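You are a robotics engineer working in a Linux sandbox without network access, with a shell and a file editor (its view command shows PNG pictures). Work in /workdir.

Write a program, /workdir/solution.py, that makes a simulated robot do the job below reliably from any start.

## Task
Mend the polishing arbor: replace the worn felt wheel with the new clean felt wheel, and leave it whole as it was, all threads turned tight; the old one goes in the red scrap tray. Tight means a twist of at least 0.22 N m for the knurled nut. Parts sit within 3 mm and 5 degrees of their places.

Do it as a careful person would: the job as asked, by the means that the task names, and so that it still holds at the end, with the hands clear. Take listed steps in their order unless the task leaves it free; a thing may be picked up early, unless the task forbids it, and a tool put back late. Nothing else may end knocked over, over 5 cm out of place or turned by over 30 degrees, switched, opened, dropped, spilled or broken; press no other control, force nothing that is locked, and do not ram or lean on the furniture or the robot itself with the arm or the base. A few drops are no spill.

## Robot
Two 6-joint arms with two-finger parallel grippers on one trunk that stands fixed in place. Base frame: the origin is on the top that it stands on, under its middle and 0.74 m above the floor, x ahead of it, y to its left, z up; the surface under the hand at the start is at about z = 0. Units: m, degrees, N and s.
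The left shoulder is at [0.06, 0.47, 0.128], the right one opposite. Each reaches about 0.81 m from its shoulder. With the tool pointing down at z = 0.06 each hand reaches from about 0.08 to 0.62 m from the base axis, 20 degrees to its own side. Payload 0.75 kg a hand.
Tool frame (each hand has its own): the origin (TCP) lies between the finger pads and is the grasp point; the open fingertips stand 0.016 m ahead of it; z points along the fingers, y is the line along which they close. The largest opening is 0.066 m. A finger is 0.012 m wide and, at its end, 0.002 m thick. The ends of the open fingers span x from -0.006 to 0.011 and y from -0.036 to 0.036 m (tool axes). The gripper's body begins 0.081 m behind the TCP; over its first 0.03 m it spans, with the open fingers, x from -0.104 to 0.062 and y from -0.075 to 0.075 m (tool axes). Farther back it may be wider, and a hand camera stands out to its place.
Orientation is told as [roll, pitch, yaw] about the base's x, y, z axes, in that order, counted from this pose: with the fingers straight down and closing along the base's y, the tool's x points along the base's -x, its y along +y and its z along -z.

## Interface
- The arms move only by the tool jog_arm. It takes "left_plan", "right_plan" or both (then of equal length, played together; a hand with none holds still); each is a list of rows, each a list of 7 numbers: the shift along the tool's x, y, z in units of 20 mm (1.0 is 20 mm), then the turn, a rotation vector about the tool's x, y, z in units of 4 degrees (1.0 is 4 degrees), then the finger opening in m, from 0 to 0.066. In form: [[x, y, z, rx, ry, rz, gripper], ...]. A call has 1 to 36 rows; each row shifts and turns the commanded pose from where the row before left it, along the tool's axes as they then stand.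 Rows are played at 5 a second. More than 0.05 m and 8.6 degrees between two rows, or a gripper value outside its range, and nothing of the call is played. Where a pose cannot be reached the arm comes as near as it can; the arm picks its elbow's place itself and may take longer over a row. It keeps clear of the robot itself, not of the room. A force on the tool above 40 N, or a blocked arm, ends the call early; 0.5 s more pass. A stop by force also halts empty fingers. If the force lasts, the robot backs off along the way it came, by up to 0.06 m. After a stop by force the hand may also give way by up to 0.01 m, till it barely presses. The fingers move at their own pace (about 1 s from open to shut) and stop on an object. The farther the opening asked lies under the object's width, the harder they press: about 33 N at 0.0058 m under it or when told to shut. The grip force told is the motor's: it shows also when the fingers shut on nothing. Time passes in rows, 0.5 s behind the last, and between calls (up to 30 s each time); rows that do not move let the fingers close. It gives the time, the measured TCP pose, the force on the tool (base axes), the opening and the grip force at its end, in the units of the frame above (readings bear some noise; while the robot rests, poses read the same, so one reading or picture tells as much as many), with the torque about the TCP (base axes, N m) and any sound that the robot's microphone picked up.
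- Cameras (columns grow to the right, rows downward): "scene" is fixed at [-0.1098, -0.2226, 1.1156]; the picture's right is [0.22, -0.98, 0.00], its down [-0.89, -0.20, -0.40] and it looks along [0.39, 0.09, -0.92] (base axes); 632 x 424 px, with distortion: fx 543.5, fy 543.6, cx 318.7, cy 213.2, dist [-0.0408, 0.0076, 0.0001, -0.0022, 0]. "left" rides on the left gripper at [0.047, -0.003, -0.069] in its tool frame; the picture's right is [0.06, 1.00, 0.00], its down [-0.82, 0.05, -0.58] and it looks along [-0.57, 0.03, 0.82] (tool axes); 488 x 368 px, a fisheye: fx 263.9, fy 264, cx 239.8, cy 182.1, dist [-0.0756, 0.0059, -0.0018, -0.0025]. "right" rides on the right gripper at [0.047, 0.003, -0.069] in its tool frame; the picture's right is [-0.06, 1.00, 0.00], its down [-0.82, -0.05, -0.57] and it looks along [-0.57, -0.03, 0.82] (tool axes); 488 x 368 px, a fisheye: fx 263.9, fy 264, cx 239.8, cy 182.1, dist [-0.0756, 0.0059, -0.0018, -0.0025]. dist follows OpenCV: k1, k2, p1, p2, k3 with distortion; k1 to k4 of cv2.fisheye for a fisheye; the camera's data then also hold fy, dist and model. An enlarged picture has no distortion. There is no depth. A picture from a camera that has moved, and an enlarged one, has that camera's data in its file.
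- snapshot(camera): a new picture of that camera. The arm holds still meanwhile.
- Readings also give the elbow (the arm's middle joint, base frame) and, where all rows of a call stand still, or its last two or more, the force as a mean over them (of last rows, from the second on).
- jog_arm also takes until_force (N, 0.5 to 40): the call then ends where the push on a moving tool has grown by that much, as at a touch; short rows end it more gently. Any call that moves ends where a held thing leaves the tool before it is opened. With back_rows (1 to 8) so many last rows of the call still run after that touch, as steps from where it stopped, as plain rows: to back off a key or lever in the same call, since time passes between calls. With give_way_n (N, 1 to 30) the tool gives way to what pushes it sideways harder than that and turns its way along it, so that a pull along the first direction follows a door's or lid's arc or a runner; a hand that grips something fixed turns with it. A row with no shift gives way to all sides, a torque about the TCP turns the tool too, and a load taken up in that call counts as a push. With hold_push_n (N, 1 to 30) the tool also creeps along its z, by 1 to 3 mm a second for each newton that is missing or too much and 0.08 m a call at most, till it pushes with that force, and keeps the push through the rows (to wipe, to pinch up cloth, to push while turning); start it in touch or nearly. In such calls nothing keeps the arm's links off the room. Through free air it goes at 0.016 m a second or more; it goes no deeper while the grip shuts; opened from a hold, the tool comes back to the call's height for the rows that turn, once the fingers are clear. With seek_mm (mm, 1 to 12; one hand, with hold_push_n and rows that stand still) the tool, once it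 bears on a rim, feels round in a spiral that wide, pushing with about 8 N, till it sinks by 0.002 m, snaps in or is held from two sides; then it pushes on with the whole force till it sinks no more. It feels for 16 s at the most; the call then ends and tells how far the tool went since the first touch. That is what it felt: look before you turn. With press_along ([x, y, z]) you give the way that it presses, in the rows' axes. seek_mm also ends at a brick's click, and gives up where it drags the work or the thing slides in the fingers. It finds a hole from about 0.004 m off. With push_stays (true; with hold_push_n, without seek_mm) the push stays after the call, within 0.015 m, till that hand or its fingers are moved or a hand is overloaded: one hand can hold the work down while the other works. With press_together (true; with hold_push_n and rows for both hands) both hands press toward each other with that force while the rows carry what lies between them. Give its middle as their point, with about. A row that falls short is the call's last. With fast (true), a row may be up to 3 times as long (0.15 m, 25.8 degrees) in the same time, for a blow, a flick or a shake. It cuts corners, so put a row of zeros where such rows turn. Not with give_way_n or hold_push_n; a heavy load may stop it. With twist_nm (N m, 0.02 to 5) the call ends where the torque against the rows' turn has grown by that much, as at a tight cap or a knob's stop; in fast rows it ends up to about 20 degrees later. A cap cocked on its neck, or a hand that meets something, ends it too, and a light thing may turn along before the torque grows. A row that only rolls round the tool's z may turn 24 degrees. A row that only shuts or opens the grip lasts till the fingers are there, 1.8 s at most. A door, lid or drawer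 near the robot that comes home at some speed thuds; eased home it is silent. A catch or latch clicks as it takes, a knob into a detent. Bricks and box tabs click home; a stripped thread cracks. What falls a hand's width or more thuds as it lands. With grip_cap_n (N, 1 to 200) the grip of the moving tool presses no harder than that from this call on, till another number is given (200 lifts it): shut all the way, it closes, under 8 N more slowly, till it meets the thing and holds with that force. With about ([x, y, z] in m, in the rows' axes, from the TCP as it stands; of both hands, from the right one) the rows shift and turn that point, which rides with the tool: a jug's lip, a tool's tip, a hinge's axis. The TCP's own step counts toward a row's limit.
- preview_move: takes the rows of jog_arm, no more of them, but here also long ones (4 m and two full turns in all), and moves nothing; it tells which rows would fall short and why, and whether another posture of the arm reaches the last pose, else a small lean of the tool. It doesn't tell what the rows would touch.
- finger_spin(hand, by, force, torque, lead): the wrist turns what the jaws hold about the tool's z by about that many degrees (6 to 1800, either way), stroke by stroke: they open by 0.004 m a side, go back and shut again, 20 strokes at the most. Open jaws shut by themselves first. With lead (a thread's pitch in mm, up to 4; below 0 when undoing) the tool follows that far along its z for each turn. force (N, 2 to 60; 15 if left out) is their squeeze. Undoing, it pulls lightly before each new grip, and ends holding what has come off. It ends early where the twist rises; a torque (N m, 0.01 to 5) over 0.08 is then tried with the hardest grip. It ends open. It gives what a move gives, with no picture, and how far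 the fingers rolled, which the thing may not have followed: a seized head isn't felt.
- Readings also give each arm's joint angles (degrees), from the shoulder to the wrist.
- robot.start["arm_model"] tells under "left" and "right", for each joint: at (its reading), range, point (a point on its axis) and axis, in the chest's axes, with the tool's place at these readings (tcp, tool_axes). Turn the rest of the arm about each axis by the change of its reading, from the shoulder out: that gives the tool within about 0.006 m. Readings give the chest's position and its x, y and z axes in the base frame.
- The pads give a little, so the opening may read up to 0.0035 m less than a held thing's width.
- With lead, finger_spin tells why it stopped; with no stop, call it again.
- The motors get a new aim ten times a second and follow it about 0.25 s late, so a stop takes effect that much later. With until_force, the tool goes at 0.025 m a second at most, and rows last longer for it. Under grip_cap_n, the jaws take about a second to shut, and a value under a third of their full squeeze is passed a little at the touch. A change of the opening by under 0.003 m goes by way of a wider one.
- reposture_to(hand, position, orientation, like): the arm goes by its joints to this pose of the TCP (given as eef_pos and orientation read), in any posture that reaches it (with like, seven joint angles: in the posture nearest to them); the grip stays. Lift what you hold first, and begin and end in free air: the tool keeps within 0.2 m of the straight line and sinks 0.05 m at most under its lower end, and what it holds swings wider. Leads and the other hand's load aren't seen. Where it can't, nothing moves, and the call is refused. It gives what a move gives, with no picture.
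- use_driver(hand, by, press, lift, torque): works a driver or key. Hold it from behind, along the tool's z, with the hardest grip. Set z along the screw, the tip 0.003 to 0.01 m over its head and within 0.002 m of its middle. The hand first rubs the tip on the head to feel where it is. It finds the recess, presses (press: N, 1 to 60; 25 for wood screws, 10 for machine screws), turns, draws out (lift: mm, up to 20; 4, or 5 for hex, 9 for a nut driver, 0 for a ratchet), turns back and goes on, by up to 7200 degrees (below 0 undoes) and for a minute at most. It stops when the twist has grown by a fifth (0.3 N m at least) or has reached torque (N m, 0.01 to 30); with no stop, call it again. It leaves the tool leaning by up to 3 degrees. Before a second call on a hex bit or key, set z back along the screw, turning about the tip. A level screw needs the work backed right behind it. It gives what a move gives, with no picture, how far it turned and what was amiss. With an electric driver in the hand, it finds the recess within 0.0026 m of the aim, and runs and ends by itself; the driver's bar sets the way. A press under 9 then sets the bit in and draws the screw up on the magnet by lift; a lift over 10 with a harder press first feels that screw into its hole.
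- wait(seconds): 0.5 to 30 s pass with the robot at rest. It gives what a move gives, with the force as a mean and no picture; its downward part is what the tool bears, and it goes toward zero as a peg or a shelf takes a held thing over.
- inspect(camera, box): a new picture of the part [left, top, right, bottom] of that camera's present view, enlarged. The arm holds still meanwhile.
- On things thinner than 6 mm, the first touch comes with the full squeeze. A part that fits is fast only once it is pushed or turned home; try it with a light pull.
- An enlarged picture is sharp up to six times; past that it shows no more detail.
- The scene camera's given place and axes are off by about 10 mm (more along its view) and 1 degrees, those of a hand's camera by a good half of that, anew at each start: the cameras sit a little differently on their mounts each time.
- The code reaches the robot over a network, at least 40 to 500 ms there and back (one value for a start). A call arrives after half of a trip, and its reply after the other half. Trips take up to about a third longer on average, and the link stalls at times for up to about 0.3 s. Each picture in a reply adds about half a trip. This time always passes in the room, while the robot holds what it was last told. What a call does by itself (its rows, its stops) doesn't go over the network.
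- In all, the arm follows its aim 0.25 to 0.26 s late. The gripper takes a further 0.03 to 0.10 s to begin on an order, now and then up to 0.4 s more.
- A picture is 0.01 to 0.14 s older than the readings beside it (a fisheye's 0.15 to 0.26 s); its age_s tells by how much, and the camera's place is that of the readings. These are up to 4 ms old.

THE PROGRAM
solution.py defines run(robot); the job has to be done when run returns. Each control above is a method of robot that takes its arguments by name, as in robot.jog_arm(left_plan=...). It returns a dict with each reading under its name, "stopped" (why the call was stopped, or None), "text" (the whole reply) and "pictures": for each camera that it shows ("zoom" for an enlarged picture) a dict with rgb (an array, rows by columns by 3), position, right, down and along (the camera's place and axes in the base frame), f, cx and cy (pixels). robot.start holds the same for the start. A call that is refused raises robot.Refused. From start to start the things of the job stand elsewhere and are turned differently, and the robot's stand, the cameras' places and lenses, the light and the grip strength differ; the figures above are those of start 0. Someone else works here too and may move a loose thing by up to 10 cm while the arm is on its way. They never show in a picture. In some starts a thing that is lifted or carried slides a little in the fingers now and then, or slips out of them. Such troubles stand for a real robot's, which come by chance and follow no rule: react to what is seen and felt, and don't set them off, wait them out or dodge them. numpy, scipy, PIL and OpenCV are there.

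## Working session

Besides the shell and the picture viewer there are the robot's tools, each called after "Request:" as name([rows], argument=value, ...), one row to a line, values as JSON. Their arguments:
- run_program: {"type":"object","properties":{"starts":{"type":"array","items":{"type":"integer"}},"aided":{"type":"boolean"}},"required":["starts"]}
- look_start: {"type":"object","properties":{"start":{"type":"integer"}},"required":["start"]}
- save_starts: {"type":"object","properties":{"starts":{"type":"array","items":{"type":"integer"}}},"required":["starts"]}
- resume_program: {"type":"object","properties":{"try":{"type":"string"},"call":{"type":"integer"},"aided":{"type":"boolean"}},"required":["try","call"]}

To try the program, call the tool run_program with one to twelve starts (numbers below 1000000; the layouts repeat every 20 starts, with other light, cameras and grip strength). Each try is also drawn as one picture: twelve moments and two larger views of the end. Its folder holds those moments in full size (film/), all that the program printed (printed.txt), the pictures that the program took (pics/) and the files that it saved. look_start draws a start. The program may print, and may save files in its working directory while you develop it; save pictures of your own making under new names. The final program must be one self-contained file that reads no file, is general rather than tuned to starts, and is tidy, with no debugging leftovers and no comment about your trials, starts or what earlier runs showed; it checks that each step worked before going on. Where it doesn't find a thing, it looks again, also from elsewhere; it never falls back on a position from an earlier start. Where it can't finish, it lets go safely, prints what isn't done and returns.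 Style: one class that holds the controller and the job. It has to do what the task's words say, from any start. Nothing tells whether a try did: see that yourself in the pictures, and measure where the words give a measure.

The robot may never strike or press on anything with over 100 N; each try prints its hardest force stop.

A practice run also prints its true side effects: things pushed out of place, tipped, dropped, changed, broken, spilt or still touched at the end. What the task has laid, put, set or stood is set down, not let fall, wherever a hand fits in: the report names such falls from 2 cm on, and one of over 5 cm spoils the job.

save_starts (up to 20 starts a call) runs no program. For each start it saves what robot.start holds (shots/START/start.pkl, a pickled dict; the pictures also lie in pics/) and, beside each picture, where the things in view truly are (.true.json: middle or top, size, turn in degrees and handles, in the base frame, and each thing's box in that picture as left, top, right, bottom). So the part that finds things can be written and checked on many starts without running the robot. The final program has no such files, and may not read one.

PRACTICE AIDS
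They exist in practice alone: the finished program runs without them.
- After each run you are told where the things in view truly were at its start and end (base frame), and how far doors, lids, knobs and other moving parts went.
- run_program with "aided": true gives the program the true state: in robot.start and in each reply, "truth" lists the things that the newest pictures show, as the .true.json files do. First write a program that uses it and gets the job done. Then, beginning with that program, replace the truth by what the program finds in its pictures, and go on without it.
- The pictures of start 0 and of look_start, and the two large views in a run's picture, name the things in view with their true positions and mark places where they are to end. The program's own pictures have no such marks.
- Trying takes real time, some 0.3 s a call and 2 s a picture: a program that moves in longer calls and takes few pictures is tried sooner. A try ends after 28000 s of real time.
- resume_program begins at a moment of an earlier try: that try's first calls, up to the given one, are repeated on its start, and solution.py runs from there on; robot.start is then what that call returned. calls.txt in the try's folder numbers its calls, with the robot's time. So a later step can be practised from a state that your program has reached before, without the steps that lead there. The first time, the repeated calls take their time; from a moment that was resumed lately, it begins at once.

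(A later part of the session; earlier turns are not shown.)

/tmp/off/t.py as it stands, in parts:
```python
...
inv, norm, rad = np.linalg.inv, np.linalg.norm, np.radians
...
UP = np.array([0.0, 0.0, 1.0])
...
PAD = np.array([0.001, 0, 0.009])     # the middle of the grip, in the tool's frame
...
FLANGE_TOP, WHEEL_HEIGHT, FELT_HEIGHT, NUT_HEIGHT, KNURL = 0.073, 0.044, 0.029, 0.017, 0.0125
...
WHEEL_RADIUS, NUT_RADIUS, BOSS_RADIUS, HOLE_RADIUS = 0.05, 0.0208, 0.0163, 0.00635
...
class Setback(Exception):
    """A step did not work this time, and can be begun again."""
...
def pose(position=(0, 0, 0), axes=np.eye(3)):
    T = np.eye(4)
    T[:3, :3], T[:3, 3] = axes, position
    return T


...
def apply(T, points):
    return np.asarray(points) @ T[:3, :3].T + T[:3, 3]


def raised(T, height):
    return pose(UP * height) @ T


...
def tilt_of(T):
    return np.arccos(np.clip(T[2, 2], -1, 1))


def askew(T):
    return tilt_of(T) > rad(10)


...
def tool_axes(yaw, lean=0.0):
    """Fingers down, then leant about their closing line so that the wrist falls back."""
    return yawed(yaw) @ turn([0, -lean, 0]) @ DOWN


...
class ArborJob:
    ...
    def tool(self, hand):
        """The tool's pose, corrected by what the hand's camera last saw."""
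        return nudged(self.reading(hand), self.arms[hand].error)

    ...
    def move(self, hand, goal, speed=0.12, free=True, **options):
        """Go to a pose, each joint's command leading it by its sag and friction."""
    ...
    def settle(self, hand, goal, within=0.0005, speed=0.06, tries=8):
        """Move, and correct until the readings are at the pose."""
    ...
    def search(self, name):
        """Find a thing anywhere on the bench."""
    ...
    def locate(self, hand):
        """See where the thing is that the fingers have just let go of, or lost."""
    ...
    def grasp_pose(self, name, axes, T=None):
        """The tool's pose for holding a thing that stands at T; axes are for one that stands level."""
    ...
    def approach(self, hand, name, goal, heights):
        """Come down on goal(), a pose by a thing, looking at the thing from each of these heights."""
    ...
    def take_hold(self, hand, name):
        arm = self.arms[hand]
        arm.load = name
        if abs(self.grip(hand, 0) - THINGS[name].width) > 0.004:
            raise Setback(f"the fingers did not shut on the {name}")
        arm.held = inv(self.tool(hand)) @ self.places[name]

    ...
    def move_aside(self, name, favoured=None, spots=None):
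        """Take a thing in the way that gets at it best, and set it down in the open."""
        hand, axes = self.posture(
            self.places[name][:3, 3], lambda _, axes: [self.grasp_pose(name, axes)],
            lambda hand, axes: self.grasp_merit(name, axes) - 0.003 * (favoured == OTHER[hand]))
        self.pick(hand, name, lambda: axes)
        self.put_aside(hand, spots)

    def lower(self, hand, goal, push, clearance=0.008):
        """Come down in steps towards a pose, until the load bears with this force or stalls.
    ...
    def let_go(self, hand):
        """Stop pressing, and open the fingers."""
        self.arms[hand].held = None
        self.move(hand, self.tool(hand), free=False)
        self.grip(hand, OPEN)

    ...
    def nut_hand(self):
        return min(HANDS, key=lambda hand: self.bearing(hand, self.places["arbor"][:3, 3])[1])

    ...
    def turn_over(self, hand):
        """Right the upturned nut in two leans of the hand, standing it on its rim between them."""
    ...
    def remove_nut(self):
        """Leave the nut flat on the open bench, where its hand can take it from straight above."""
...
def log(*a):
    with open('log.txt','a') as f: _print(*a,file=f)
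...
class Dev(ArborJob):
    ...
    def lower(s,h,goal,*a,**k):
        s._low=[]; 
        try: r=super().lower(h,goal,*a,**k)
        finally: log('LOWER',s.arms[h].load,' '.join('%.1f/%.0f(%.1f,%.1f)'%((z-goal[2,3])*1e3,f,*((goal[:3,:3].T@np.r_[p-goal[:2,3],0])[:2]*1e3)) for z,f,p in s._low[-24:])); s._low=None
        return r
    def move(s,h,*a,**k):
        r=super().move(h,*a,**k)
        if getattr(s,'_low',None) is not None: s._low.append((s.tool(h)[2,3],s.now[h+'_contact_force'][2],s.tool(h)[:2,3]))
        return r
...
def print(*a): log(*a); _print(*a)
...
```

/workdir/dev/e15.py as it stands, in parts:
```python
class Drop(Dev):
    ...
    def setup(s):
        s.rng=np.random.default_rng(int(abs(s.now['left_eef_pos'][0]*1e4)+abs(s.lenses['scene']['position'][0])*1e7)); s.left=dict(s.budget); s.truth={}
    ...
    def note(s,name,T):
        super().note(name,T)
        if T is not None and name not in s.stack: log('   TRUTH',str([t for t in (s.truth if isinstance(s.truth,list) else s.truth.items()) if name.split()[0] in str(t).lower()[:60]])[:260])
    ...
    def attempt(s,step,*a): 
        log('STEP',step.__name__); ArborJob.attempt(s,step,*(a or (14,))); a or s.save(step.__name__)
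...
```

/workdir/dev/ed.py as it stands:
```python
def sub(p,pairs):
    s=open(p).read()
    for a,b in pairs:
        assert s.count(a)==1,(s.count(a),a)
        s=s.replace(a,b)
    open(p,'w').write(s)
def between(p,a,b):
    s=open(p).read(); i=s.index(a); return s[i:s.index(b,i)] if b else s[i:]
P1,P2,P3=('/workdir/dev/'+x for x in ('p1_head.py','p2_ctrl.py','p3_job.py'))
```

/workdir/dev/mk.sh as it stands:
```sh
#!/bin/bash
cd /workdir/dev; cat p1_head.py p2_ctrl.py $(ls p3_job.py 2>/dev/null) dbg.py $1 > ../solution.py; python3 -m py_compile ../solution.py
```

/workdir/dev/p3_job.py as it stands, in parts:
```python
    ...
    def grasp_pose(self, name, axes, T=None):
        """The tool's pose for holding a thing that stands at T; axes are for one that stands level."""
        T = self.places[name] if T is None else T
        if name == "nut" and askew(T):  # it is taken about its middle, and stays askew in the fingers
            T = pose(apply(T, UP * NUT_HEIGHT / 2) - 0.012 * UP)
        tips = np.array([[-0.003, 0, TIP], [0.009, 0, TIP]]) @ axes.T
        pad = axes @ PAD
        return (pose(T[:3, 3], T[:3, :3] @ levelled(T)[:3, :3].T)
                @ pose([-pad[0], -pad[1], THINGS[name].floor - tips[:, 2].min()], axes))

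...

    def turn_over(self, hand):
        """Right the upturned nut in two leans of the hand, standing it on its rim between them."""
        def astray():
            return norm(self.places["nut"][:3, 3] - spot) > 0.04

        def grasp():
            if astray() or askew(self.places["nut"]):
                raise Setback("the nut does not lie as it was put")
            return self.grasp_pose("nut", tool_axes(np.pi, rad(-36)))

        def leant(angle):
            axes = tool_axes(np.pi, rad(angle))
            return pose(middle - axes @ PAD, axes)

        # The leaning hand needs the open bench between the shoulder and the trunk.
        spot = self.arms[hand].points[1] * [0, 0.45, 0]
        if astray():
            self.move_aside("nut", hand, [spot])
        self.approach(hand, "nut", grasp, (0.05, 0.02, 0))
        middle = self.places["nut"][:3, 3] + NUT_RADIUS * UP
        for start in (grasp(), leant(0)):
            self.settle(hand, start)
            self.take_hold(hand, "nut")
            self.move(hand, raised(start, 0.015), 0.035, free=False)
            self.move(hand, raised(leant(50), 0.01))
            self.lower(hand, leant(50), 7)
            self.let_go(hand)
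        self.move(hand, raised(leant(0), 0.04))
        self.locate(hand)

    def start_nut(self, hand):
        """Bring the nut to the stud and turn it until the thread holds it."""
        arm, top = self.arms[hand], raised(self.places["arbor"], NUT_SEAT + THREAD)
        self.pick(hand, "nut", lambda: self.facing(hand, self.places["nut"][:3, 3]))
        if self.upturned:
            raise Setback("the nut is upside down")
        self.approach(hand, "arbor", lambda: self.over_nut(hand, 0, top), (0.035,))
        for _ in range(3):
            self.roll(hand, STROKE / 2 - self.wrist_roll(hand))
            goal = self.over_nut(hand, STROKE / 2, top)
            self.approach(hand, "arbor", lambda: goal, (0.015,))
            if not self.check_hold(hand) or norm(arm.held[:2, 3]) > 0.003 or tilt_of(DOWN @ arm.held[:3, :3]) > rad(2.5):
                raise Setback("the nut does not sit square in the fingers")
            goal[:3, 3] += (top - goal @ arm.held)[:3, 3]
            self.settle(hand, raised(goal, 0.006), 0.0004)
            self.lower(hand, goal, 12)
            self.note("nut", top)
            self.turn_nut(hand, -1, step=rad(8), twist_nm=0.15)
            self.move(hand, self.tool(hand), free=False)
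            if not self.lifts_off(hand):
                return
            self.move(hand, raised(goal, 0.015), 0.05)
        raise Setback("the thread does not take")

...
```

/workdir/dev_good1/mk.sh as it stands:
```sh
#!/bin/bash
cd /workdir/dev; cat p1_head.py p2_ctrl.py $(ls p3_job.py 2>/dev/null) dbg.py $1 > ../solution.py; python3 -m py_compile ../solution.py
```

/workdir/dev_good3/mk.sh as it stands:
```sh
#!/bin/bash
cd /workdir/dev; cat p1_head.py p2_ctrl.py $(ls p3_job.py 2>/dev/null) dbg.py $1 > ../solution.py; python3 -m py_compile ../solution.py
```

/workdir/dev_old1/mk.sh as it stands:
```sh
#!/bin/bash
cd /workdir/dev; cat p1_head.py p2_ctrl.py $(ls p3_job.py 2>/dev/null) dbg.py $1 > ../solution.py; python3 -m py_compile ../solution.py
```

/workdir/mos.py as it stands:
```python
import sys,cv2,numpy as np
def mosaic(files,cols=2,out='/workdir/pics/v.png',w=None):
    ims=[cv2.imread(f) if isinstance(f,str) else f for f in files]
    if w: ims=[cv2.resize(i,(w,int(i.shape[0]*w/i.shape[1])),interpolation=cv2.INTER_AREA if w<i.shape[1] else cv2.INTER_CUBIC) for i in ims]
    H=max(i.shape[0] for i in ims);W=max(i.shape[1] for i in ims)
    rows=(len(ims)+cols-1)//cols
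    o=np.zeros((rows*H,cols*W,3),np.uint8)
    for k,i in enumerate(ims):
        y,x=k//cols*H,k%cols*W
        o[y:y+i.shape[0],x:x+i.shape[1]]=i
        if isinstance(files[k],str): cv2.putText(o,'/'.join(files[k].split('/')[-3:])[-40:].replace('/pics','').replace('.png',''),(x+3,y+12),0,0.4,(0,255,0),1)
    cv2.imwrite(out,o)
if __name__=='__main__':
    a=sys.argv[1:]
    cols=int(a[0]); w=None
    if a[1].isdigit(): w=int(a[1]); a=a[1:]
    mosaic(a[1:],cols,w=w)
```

View /workdir/pics/v.png

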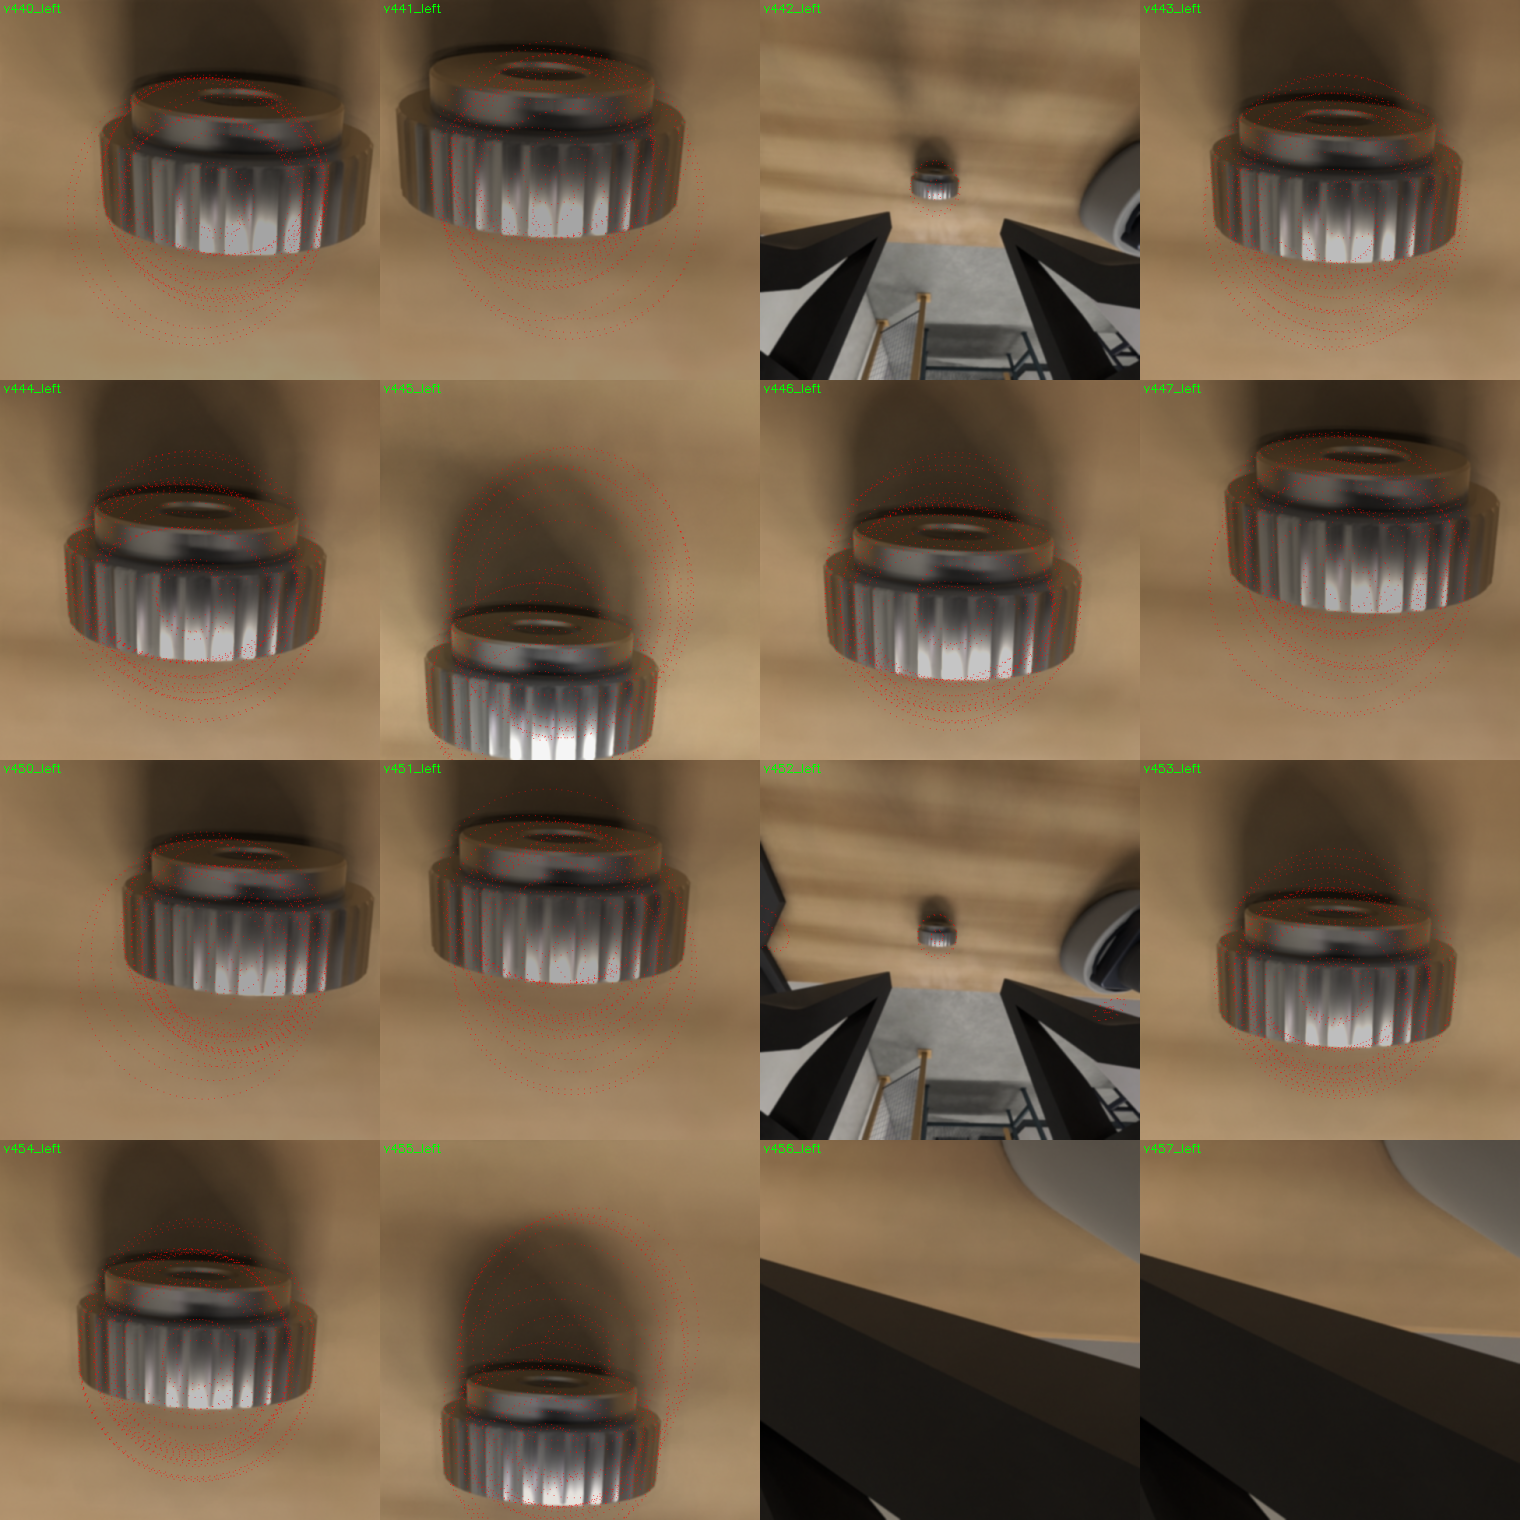

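```bash
cd /workdir/runs; for s in 16 18 9 6 7 11; do n=$(grep -n "INJECT .* wheel" 043_start$s/log.txt | tail -1 | cut -d: -f1); tail -n +$n 043_start$s/log.txt | grep -o "^#[0-9]* [0-9]*s jog_ar . [0-9]*" | sed -n 4p; ls 043_start$s/v*png | wc -l; done; python3 - <<'EOF'
import glob,cv2,re,os
fs=[]
for s in (16,18,9,6,7,11):
    L=open(f'043_start{s}/log.txt').read(); i=[m.start() for m in re.finditer('INJECT .* wheel',L)][-1]
    n=int(re.search(r'#(\d+)',L[i:]).group(1))
    c=sorted(f for f in glob.glob(f'043_start{s}/v*png') if int(re.search(r'v(\d+)',f).group(1))>n)
    w=[f for f in c if 'scene' not in f]
    import pickle
    wide=[f for f in w if pickle.load(open(re.sub(r'_[a-z]+.png','.pkl',f),'rb'))['f']<420]
    fs+=[wide[0],wide[2]]
os.system('python3 ../mos.py 4 400 '+' '.join(fs))
EOF
```

```text
#226 393s jog_ar r 5
91
#169 258s jog_ar r 5
73
#194 305s jog_ar r 5
70
#287 407s jog_ar l 5
96
#281 418s jog_ar l 5
107
#182 304s jog_ar r 5
67
```

View /workdir/pics/v.png

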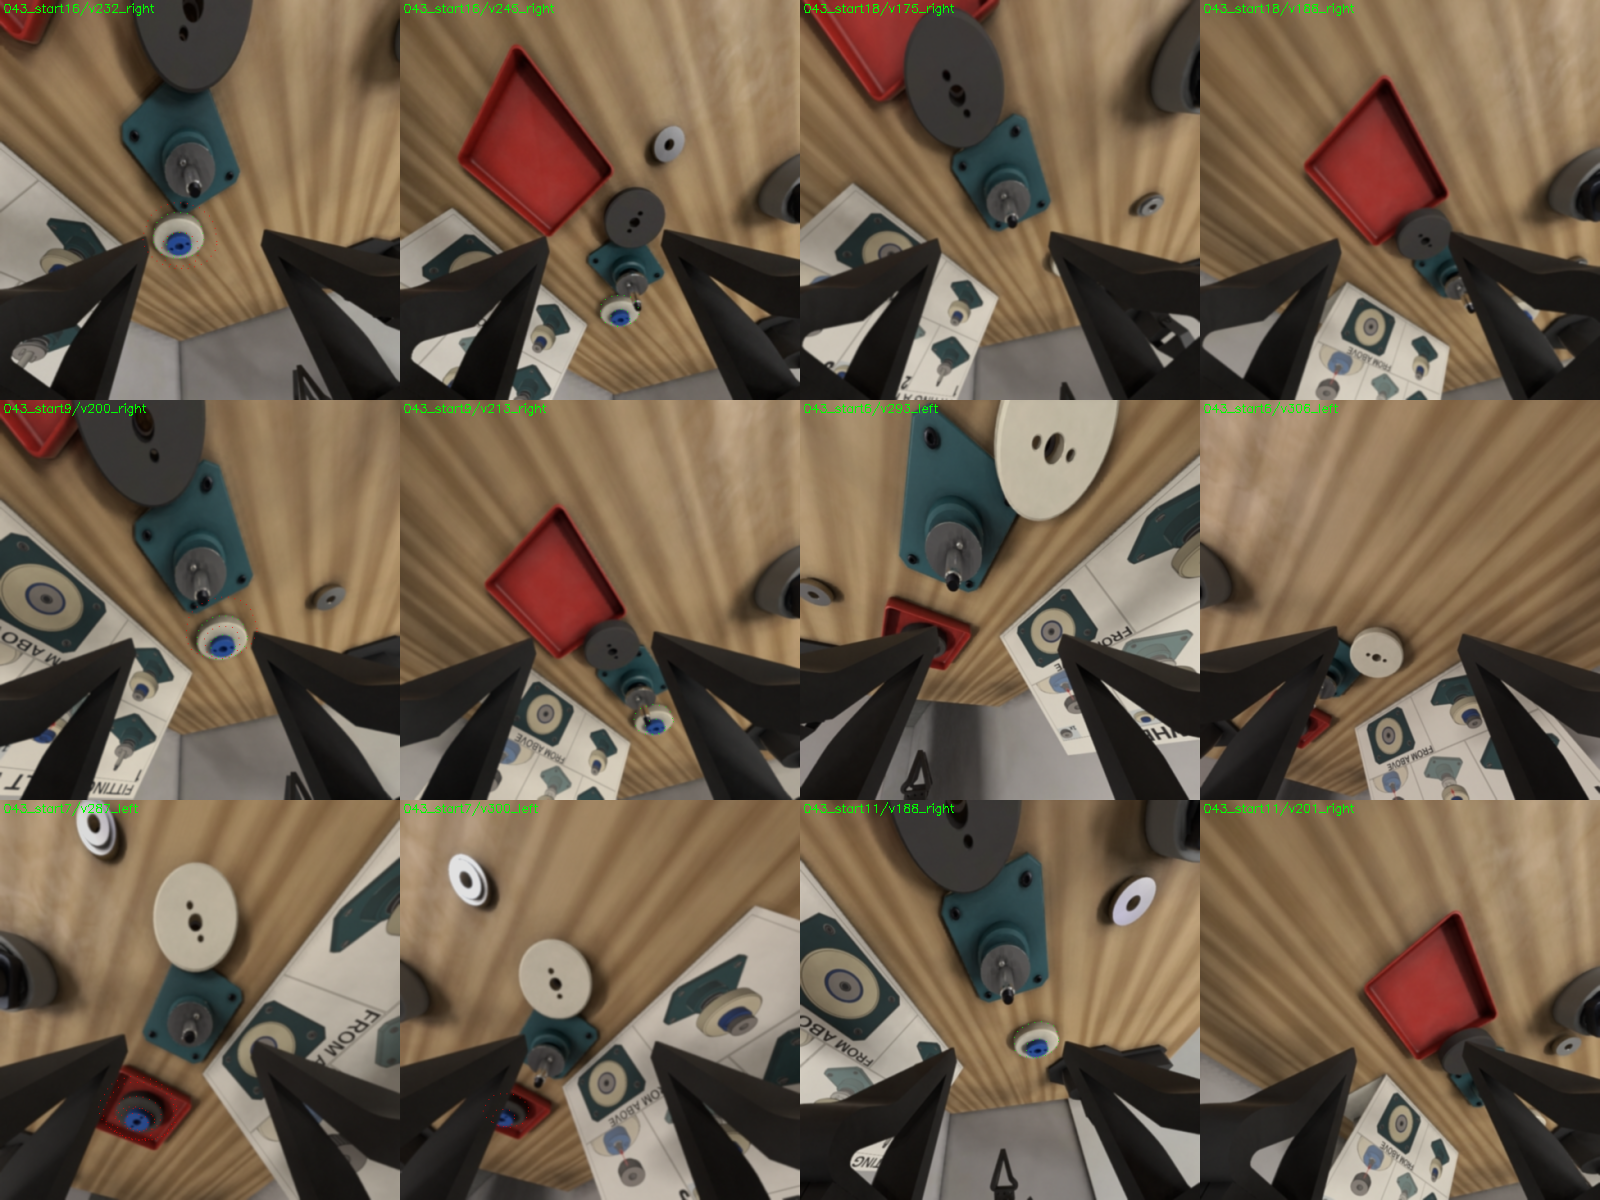

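```bash
cd /workdir/dev; python3 - <<'EOF'
from ed import *
sub(P3,[(between(P3,"    def turn_over","    def start_nut"),'''    def turn_over(self, hand):
        """Right the upturned nut in two leans of the hand, standing it on its rim between them."""
        def astray():
            return norm((self.places["nut"][:3, 3] - spot)[:2]) > 0.04

        def grasp():
            if astray() or askew(self.places["nut"]) != on_rim:
                raise Setback("the nut does not lie as it was put")
            return self.grasp_pose("nut", tool_axes(np.pi, 0 if on_rim else rad(-36)))

        # The leaning hand needs the open bench between the shoulder and the trunk.
        spot, leant = self.arms[hand].points[1] * [0, 0.45, 0], tool_axes(np.pi, rad(50))
        if astray():
            self.move_aside("nut", hand, [spot])
        for on_rim in (False, True):
            self.approach(hand, "nut", grasp, (0.02, 0) if on_rim else (0.05, 0.02, 0))
            start, middle = grasp(), self.places["nut"][:3, 3] * [1, 1, 0] + NUT_RADIUS * UP
            end = pose(middle - leant @ PAD, leant)
            self.settle(hand, start)
            self.take_hold(hand, "nut")
            self.move(hand, raised(start, 0.015), 0.035, free=False)
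            self.move(hand, raised(end, 0.01))
            self.lower(hand, end, 7)
            self.note("nut", self.tool(hand) @ self.arms[hand].held)
            self.let_go(hand)
            self.move(hand, raised(pose(end[:3, 3], tool_axes(np.pi)), 0.02))
        self.locate(hand)

'''),
('''  # it is taken about its middle, and stays askew in the fingers
            T = pose(apply(T, UP * NUT_HEIGHT / 2) - 0.012 * UP)''','''  # it is taken about its knurl, and stays askew in the fingers
            T = pose(apply(T, UP * (KNURL / 2 if self.upturned else NUT_HEIGHT - KNURL / 2)) - 0.012 * UP)''')])
EOF
cat > e21.py <<'EOF'
class T(Drop):
    budget={'nut':0,'worn wheel':0,'clean wheel':0}
def run(robot):
    s=T(robot); s.setup()
    s.attempt(s.survey); s.attempt(s.remove_nut)
    hand=s.nut_hand()
    def flip():
        s.remove_nut(); b=s.upturned; s.turn_over(hand); print('flip',hand,b,'->',s.upturned,'tilt %.0f'%np.degrees(tilt_of(s.places['nut'])))
    for _ in range(3): s.attempt(flip)
EOF
(sed '/^def run/,$d' e15.py; cat e21.py) > e21c.py; ./mk.sh e21c.py
```

```text
(no output)
```

Request:
run_program(starts=[0,2,5,11,217,224], aided=true)

```text
start 0: the program ran to its end; ended at 998 s after 694 calls; force stops 0; side effects: none; picture: runs/044_start0/film.png
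truly, at the start (base frame, m): clean felt wheel middle [0.128, 0.16, 0.022], turned -9.0 degrees; knurled nut middle [0.305, 0.12, 0.126], turned -90.0 degrees; worn felt wheel middle [0.305, 0.12, 0.095], turned -90.0 degrees; felt scrap top [0.31, -0.11, 0.004], turned -93.0 degrees; leaflet middle [0.537, 0.221, 0.133], turned -86.0 degrees
truly, at the end (base frame, m): clean felt wheel middle [0.128, 0.16, 0.022], turned -9.0 degrees; knurled nut middle [0.008, 0.198, 0.009], turned 70.0 degrees; worn felt wheel middle [0.305, 0.12, 0.095], turned -90.0 degrees; felt scrap top [0.31, -0.11, 0.004], turned -93.0 degrees; red scrap tray middle [0.31, -0.11, 0.015], turned -93.0 degrees
flip left False -> False tilt 178
Setback: the nut slipped out of the fingers.
flip left True -> False tilt 2
Setback: the nut slipped out of the fingers.
Setback: the nut slipped out of the fingers.
Setback: the nut does not lie as it was put.
Setback: the nut slipped out of the fingers.
flip left True -> False tilt 2

start 2: the program ran to its end; ended at 646 s after 374 calls; force stops 0; side effects: none; picture: runs/044_start2/film.png
truly, at the start (base frame, m): clean felt wheel middle [0.218, 0.199, 0.022], turned -32.0 degrees; knurled nut middle [0.305, -0.03, 0.126], turned -90.0 degrees; worn felt wheel middle [0.305, -0.03, 0.095], turned -90.0 degrees; felt scrap top [0.31, -0.26, 0.004], turned -93.0 degrees; red scrap tray middle [0.31, -0.26, 0.015], turned -93.0 degrees; leaflet middle [0.578, -0.105, 0.133], turned -83.0 degrees
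truly, at the end (base frame, m): clean felt wheel middle [0.218, 0.199, 0.022], turned -32.0 degrees; knurled nut middle [-0.009, -0.218, 0.009], turned -72.0 degrees; worn felt wheel middle [0.305, -0.03, 0.095], turned -90.0 degrees; felt scrap top [0.31, -0.26, 0.004], turned -93.0 degrees; red scrap tray middle [0.31, -0.26, 0.015], turned -93.0 degrees
Setback: the nut slipped out of the fingers.
flip right False -> True tilt 1
flip right True -> False tilt 1
Setback: the nut does not lie as it was put.
flip right False -> True tilt 1

start 5: the program crashed; ended at 707 s after 407 calls; force stops 0; side effects: none; picture: runs/044_start5/film.png
truly, at the start (base frame, m): clean felt wheel middle [0.23, 0.154, 0.022], turned -129.0 degrees; knurled nut middle [0.205, -0.03, 0.126], turned -90.0 degrees; worn felt wheel middle [0.205, -0.03, 0.095], turned -90.0 degrees; felt scrap top [0.21, -0.26, 0.004], turned -93.0 degrees; leaflet middle [0.46, 0.096, 0.133], turned -80.0 degrees; red scrap tray middle [0.21, -0.26, 0.015], turned -93.0 degrees
truly, at the end (base frame, m): clean felt wheel middle [0.23, 0.154, 0.022], turned -129.0 degrees; knurled nut middle [-0.006, -0.247, 0.021], turned -89.0 degrees; worn felt wheel middle [0.205, -0.03, 0.095], turned -90.0 degrees; felt scrap top [0.21, -0.261, 0.004], turned -93.0 degrees; red scrap tray middle [0.21, -0.261, 0.015], turned -93.0 degrees; leaflet middle [0.46, 0.096, 0.133], turned -80.0 degrees
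Setback: the nut slipped out of the fingers.
flip right True -> False tilt 1
flip right False -> True tilt 1
Setback: the nut does not lie as it was put.
Traceback (most recent call last):
  File "solution.py", line 1515, in run
    for _ in range(3): s.attempt(flip)
                       ~~~~~~~~~^^^^^^
  File "solution.py", line 1506, in attempt
    log('STEP',step.__name__); ArborJob.attempt(s,step,*(a or (14,))); a or s.save(step.__name__)
                               ~~~~~~~~~~~~~~~~^^^^^^^^^^^^^^^^^^^^^^
  File "solution.py", line 1354, in attempt
    self.recover()
    ~~~~~~~~~~~~^^
  File "solution.py", line 1437, in recover
    log('RECOVER'); s.save('recover%d'%s.robot.n); super().recover()
                                                   ~~~~~~~~~~~~~~~^^
  File "solution.py", line 1348, in recover
    self.release(hand)
    ~~~~~~~~~~~~^^^^^^
  File "solution.py", line 1048, in release
    self.locate(hand)
    ~~~~~~~~~~~^^^^^^
  File "solution.py", line 916, in locate
    self.search(name)
    ~~~~~~~~~~~^^^^^^
  File "solution.py", line 904, in search
    raise Trouble(f"the {name} is nowhere to be seen")
<run_path>.Trouble: the nut is nowhere to be seen

start 11: the program crashed; ended at 628 s after 389 calls; force stops 0; side effects: none; picture: runs/044_start11/film.png
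truly, at the start (base frame, m): clean felt wheel middle [0.185, 0.279, 0.022], turned 170.0 degrees; knurled nut middle [0.205, 0.07, 0.126], turned -90.0 degrees; worn felt wheel middle [0.205, 0.07, 0.095], turned -90.0 degrees; felt scrap top [0.21, -0.16, 0.004], turned -93.0 degrees; red scrap tray middle [0.21, -0.16, 0.015], turned -93.0 degrees; leaflet middle [0.487, 0.118, 0.133], turned -93.0 degrees
truly, at the end (base frame, m): clean felt wheel middle [0.185, 0.279, 0.022], turned 170.0 degrees; knurled nut middle [-0.001, 0.196, 0.021], turned -87.0 degrees; worn felt wheel middle [0.205, 0.07, 0.095], turned -90.0 degrees; felt scrap top [0.21, -0.16, 0.004], turned -93.0 degrees; red scrap tray middle [0.21, -0.16, 0.015], turned -93.0 degrees; leaflet middle [0.487, 0.118, 0.133], turned -93.0 degrees
flip left False -> True tilt 1
Setback: the nut does not lie as it was put.
Traceback (most recent call last):
  File "solution.py", line 1515, in run
    for _ in range(3): s.attempt(flip)
                       ~~~~~~~~~^^^^^^
  File "solution.py", line 1506, in attempt
    log('STEP',step.__name__); ArborJob.attempt(s,step,*(a or (14,))); a or s.save(step.__name__)
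                               ~~~~~~~~~~~~~~~~^^^^^^^^^^^^^^^^^^^^^^
  File "solution.py", line 1355, in attempt
    return step()
  File "solution.py", line 1514, in flip
    s.remove_nut(); b=s.upturned; s.turn_over(hand); print('flip',hand,b,'->',s.upturned,'tilt %.0f'%np.degrees(tilt_of(s.places['nut'])))
                                  ~~~~~~~~~~~^^^^^^
  File "solution.py", line 1141, in turn_over
    self.approach(hand, "nut", grasp, (0.02, 0) if on_rim else (0.05, 0.02, 0))
    ~~~~~~~~~~~~~^^^^^^^^^^^^^^^^^^^^^^^^^^^^^^^^^^^^^^^^^^^^^^^^^^^^^^^^^^^^^^
  File "solution.py", line 977, in approach
    self.search(name)
    ~~~~~~~~~~~^^^^^^
  File "solution.py", line 904, in search
    raise Trouble(f"the {name} is nowhere to be seen")
<run_path>.Trouble: the nut is nowhere to be seen

start 217: the program ran to its end; ended at 808 s after 501 calls; force stops 0; side effects: none; picture: runs/044_start217/film.png
truly, at the start (base frame, m): clean felt wheel middle [0.174, 0.263, 0.022], turned 39.0 degrees; knurled nut middle [0.255, 0.02, 0.126], turned -90.0 degrees; worn felt wheel middle [0.255, 0.02, 0.095], turned -90.0 degrees; felt scrap top [0.26, -0.21, 0.004], turned -93.0 degrees; red scrap tray middle [0.26, -0.21, 0.015], turned -93.0 degrees; leaflet middle [0.558, -0.056, 0.133], turned -100.0 degrees
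truly, at the end (base frame, m): clean felt wheel middle [0.174, 0.263, 0.022], turned 39.0 degrees; knurled nut middle [0.008, 0.205, 0.009], turned -11.0 degrees; worn felt wheel middle [0.255, 0.02, 0.095], turned -90.0 degrees; felt scrap top [0.26, -0.21, 0.004], turned -93.0 degrees; red scrap tray middle [0.26, -0.21, 0.015], turned -93.0 degrees
flip left False -> True tilt 1
Setback: the nut does not lie as it was put.
Setback: the nut slipped out of the fingers.
Setback: the nut does not lie as it was put.
Setback: the nut slipped out of the fingers.
flip left False -> True tilt 1
Setback: the nut slipped out of the fingers.
flip left False -> True tilt 1

start 224: the program ran to its end; ended at 633 s after 387 calls; force stops 0; side effects: none; picture: runs/044_start224/film.png
truly, at the start (base frame, m): clean felt wheel middle [0.318, 0.204, 0.022], turned -82.0 degrees; knurled nut middle [0.305, 0.02, 0.126], turned -90.0 degrees; worn felt wheel middle [0.305, 0.02, 0.095], turned -90.0 degrees; felt scrap top [0.31, -0.21, 0.004], turned -93.0 degrees; red scrap tray middle [0.31, -0.21, 0.015], turned -93.0 degrees; leaflet middle [0.567, 0.08, 0.133], turned -91.0 degrees
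truly, at the end (base frame, m): clean felt wheel middle [0.318, 0.204, 0.022], turned -82.0 degrees; knurled nut middle [0.006, 0.206, 0.009], turned 31.0 degrees; worn felt wheel middle [0.305, 0.02, 0.095], turned -90.0 degrees; felt scrap top [0.31, -0.21, 0.004], turned -93.0 degrees; red scrap tray middle [0.31, -0.21, 0.015], turned -93.0 degrees
Setback: the nut does not lie as it was put.
flip left False -> True tilt 1
flip left True -> False tilt 1
Setback: the nut does not lie as it was put.
Setback: the nut slipped out of the fingers.
flip left False -> True tilt 1
```

```bash
cd /workdir/runs; for s in 224 11; do echo == $s; grep -n -v "^   fit\|^CREEP" 044_start$s/log.txt | awk '/STEP flip/{f=1} f' | sed -e "s/.*'centre': \(\[[^]]*\]\).*'tilt': \([0-9]*\).*/      T \1 \2/" -e 's/ F \[.*M [^ ]* / /' -e 's/jog_ar //' | awk '/^      T/{printf "%s",$0; next} {printf "\n%s",substr($0,1,100)}' | awk '/36\.[0-9], |3[5-8]\.[0-9], /{f=1} f' | head -$([ $s = 224 ] && echo 42 || echo 75) | tail -42; done
```

```text
== 224
389:#145 245s l 17  [ -7.9 209.5 188.4] [0.2, 37.5, -178.3] g 0.0662 0.0 head pan, tilt: [-5.5, 54.9
390:#146 247s l 7  [ -5.6 207.5  67. ] [0.8, 37.8, -177.3] g 0.0662 0.0 head pan, tilt: [-5.5, 54.9]
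417:NOTE nut [ 43.2 273.7  -2.8] tilt 3.4 yaw 97.4        T [0.04, 0.283, 0.009] 0
419:Setback: the nut does not lie as it was put.
420:RECOVER
421:== saved recover150 at call 150
422:#151 255s l 7  [ -7.1 209.3 184.5] [0.0, 38.3, -178.2] g 0.0662 0.0 head pan, tilt: [-5.5, 54.9]
423:#152 259s l 19  [ 44.5 273.4 194.1] [1.2, -3.3, -93.7] g 0.0662 0.1 head pan, tilt: [-5.5, 54.9]
424:#153 261s l 6  [ 44.6 273.7  85.4] [1.6, -2.6, -93.2] g 0.0662 0.0 head pan, tilt: [-5.5, 54.9]
438:NOTE nut [ 43.5 279.8  -1.2] tilt 0.7 yaw 97.3        T [0.04, 0.283, 0.009] 0
440:#156 266s l 2  [ 43.9 276.1  49. ] [1.3, 0.4, -93.2] g 0.0662 0.0 head pan, tilt: [-5.5, 54.9]
454:NOTE nut [ 43.1 280.5  -0.6] tilt 0.8 yaw 97.5        T [0.04, 0.283, 0.009] 0
456:#159 270s l 2  [ 45.1 279.5  19.1] [1.5, 0.4, -93.0] g 0.0662 0.1 head pan, tilt: [-5.5, 54.9]
470:NOTE nut [ 42.8 281.   -0.3] tilt 1.0 yaw 96.4        T [0.04, 0.283, 0.009] 0
472:#162 274s l 1  [ 43.6 280.1  17.6] [1.4, 0.3, -93.4] g 0.0662 0.0 head pan, tilt: [-5.5, 54.9]
473:#163 275s l 1  [ 42.5 280.1  18.5] [1.4, 0.1, -93.3] g 0.0662 0.0 head pan, tilt: [-5.5, 54.9]
474:#164 277s l 3  [ 42.3 280.8  18.1] [1.4, 0.2, -93.0] g 0.0413 33.1 head pan, tilt: [-5.5, 54.9]
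475:#165 280s l 12  [ 41.3 283.3  85.9] [1.2, 0.5, -93.5] g 0.0413 32.6 head pan, tilt: [-5.5, 54.9]
476:#166 282s l 6  [ 37.4 286.  184.6] [0.9, 0.9, -94.0] g 0.0413 33.2 head pan, tilt: [-5.5, 54.9]
477:#167 284s l 5  [ -1.1 213.  186.8] [1.1, 1.8, -101.4] g 0.0413 32.9 head pan, tilt: [-5.5, 54.9]
478:#168 286s l 6  [ -0.9 207.8  89.5] [1.2, 1.1, -101.4] g 0.0413 32.5 head pan, tilt: [-5.5, 54.9]
492:HOLD True nut mm   0.2  -0.4   0.0 deg  -0.1   0.1  -0.3 pos [ 0.9  0.2 19.9]
493:#172 291s l 3  [  0.7 208.7  34.1] [1.1, 1.5, -101.1] g 0.0413 32.9 head pan, tilt: [-5.5, 54.9]
494:#173 292s l 1  [  0.6 209.4  32.1] [1.1, 1.2, -101.3] g 0.0413 32.9 head pan, tilt: [-5.5, 54.9]
495:#174 293s l 1  [  0.3 211.3  27.1] [1.1, 1.2, -101.5] g 0.0413 32.7 head pan, tilt: [-5.5, 54.9]
496:#175 294s l 1  [ -0.4 212.   24.3] [1.2, 1.6, -101.4] g 0.0413 32.7 head pan, tilt: [-5.5, 54.9]
497:#176 295s l 1  [ -0.4 211.1  21.5] [1.2, 1.2, -101.5] g 0.0413 33.5 head pan, tilt: [-5.5, 54.9]
498:#177 296s l 1  [  0.4 212.2  18.3] [1.2, 1.8, -101.5] g 0.0413 32.9 head pan, tilt: [-5.5, 54.9]
499:#178 297s l 1  [  0.3 211.2  17.7] [1.2, 1.5, -101.5] g 0.0413 32.8 head pan, tilt: [-5.5, 54.9]
500:LOWER nut 13.7/2(-1.2,1.1) 8.7/3(0.6,0.4) 5.9/2(1.1,-0.4) 3.1/2(0.2,-0.2) -0.1/3(1.5,0.3) -0.7/1
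501:NOTE nut [  0.6 212.   -0.7] tilt 0.2 yaw 88.2        T [-0.003, 0.211, 0.08] 1
503:#179 298s l 1  [  0.3 211.2  17.7] [1.2, 1.5, -101.5] g 0.0413 32.6 head pan, tilt: [-5.5, 54.9]
504:#180 300s l 3  [  0.3 211.2  17.7] [1.2, 1.5, -101.5] g 0.0661 0.1 head pan, tilt: [-5.5, 54.9]
505:#181 302s l 5  [  0.6 214.6  55.5] [1.4, 2.1, -101.4] g 0.0661 0.0 head pan, tilt: [-5.5, 54.9]
519:NOTE nut [  0.9 210.2  -1.1] tilt 1.3 yaw 88.0        T [-0.002, 0.213, 0.009] 0
521:#184 307s l 7  [ -1.5 216.6 188.1] [1.2, 2.2, -101.9] g 0.0661 0.1 head pan, tilt: [-5.5, 54.9]
522:#185 311s l 17  [ -8.2 211.  186.6] [0.0, 37.5, -178.6] g 0.0661 0.1 head pan, tilt: [-5.5, 54.9
523:#186 314s l 7  [ -4.3 210.2  67.1] [0.6, 37.7, -177.7] g 0.0661 0.0 head pan, tilt: [-5.5, 54.9]
537:NOTE nut [ -0.7 206.1   1.6] tilt 0.4 yaw 87.2        T [-0.002, 0.213, 0.009] 0
539:#189 318s l 2  [ -6.5 206.4  38.9] [-1.2, 36.9, -178.8] g 0.0661 0.0 head pan, tilt: [-5.5, 54.9
553:NOTE nut [ -0.1 207.4   1. ] tilt 2.0 yaw 88.4        T [-0.002, 0.213, 0.009] 0
555:#192 322s l 1  [ -5.1 208.6  19.2] [0.8, 37.4, -177.6] g 0.0661 0.1 head pan, tilt: [-5.5, 54.9]
== 11
593:NOTE nut [ 20.4 205.8   4.2] tilt 4.5 yaw 1.9  UPTURNED      T [0.004, 0.203, 0.009] 180
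595:#219 345s l 3  [ 11.5 205.5  24.9] [0.9, 38.1, -177.0] g 0.0408 32.9 
596:#220 346s l 3  [ 11.1 205.1  39.9] [1.4, 37.7, -176.7] g 0.0408 32.7 
597:#221 351s l 18  [ 27.7 199.7  43.4] [-1.4, -50.3, -176.6] g 0.0408 33.2 
598:LOWER nut 12.9/2(1.4,4.0) 8.4/2(0.8,1.8) 6.6/6(0.4,1.7) 5.5/13(0.3,1.1)
599:NOTE nut [  8.8 204.9  25. ] tilt 86.3 yaw 2.1  UPTURNED      T [0.004, 0.203, 0.009] 180
601:#227 357s l 3  [ 25.5 203.2  35.3] [-3.9, -50.9, -174.1] g 0.0663 0.1 
602:#228 360s l 11  [ 25.  207.9  48.4] [-3.1, -0.8, -177.4] g 0.0663 0.0 
680:#238 376s l 2  [ 11.5 205.3  94.7] [-2.6, -0.7, -177.1] g 0.0663 0.0 
720:NOTE nut [ 63.  210.   -0.9] tilt 2.8 yaw 0.1        T [0.048, 0.2, 0.009] 0
722:Setback: the nut does not lie as it was put.
723:RECOVER
724:== saved recover243 at call 243
725:#245 386s l 3  [ 10.6 204.4  96.9] [-2.3, -0.8, -177.1] g 0.0663 0.1 
726:#246 388s l 5  [ 10.6 204.7 136.1] [-2.6, -0.8, -177.2] g 0.0663 0.0 
740:NOTE nut [ 64.  209.4   0.2] tilt 3.6 yaw -0.3        T [0.048, 0.2, 0.009] 0
742:#249 392s l 3  [ 10.6 204.7 190.6] [-2.8, -0.8, -177.3] g 0.0663 0.0 
743:#250 397s l 19  [ 59.8 206.6 195.3] [-0.7, 6.2, -87.0] g 0.0663 0.1 
744:#251 399s l 6  [ 62.6 202.1  95.6] [-0.5, 5.7, -86.6] g 0.0663 0.0 
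758:NOTE nut [ 61.5 209.5  -0.8] tilt 1.4 yaw 0.1        T [0.048, 0.2, 0.009] 0
760:#254 403s l 2  [ 61.2 205.2  53.9] [0.6, 2.9, -86.2] g 0.0663 0.1 
774:NOTE nut [ 60.2 208.6  -1.2] tilt 1.2 yaw 1.3        T [0.048, 0.2, 0.009] 0
776:#257 408s l 2  [ 58.6 206.9  21.8] [0.6, 2.5, -86.4] g 0.0663 0.1 
790:NOTE nut [ 59.2 208.3  -0.6] tilt 1.1 yaw 2.6        T [0.048, 0.2, 0.009] 0
792:#268 420s l 3  [ 57.1 206.5  21.7] [0.3, 2.6, -86.4] g 0.0398 32.4 
793:#269 423s l 11  [ 57.3 208.8  87.6] [0.4, 3.5, -86.5] g 0.0398 33.2 
794:#270 425s l 6  [ 56.3 210.8 188.7] [0.3, 4.4, -86.9] g 0.0398 32.9 
795:#271 426s l 3  [ -3.  210.7 190.7] [-1.4, 3.1, -100.4] g 0.0398 32.7 
796:#272 428s l 6  [ -1.1 207.5  95.6] [-1.3, 2.3, -100.4] g 0.0398 32.3 
810:HOLD True nut mm   0.9  -0.4   0.0 deg   0.1   0.3  -0.8 pos [ 1.4  0.  20.1]
811:#276 434s l 3  [ -1.6 206.3  38.3] [-1.2, 2.3, -100.3] g 0.0398 32.9 
812:LOWER nut 11.7/-0(-0.1,0.4) 10.6/2(0.2,0.3) 6.2/1(0.2,-0.0) 3.9/2(0.2,-0.2) 0.8/3(0.1,0.4) -0.3/
813:NOTE nut [  0.3 210.9  -0.3] tilt 0.3 yaw -10.7        T [-0.012, 0.201, 0.081] 2
815:#284 443s l 3  [ -1.6 208.5  22.1] [-1.4, 1.9, -100.4] g 0.066 0.0 
816:#285 444s l 5  [ -0.7 211.5  59.5] [-1.4, 2.6, -100.3] g 0.066 0.1 
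830:NOTE nut [  2.  211.3  -0.4] tilt 1.5 yaw -10.4        T [-0.012, 0.202, 0.009] 0
832:#288 450s l 7  [ -3.5 213.  190.2] [-1.4, 2.6, -100.7] g 0.066 0.1 
833:#289 454s l 17  [ -7.5 210.1 192.5] [-3.2, 36.4, -179.3] g 0.066 0.0 
834:#290 456s l 7  [ -5.8 209.5  72.1] [-3.0, 36.7, -179.3] g 0.066 0.1 
848:NOTE nut [  7.4 205.2   5.2] tilt 4.3 yaw -10.2        T [-0.012, 0.202, 0.009] 0
850:#293 460s l 2  [ -1.1 203.5  45.9] [-2.9, 39.7, -178.9] g 0.066 0.0 
864:NOTE nut [  5.6 205.3   5.2] tilt 4.6 yaw -6.0        T [-0.012, 0.202, 0.009] 0
```

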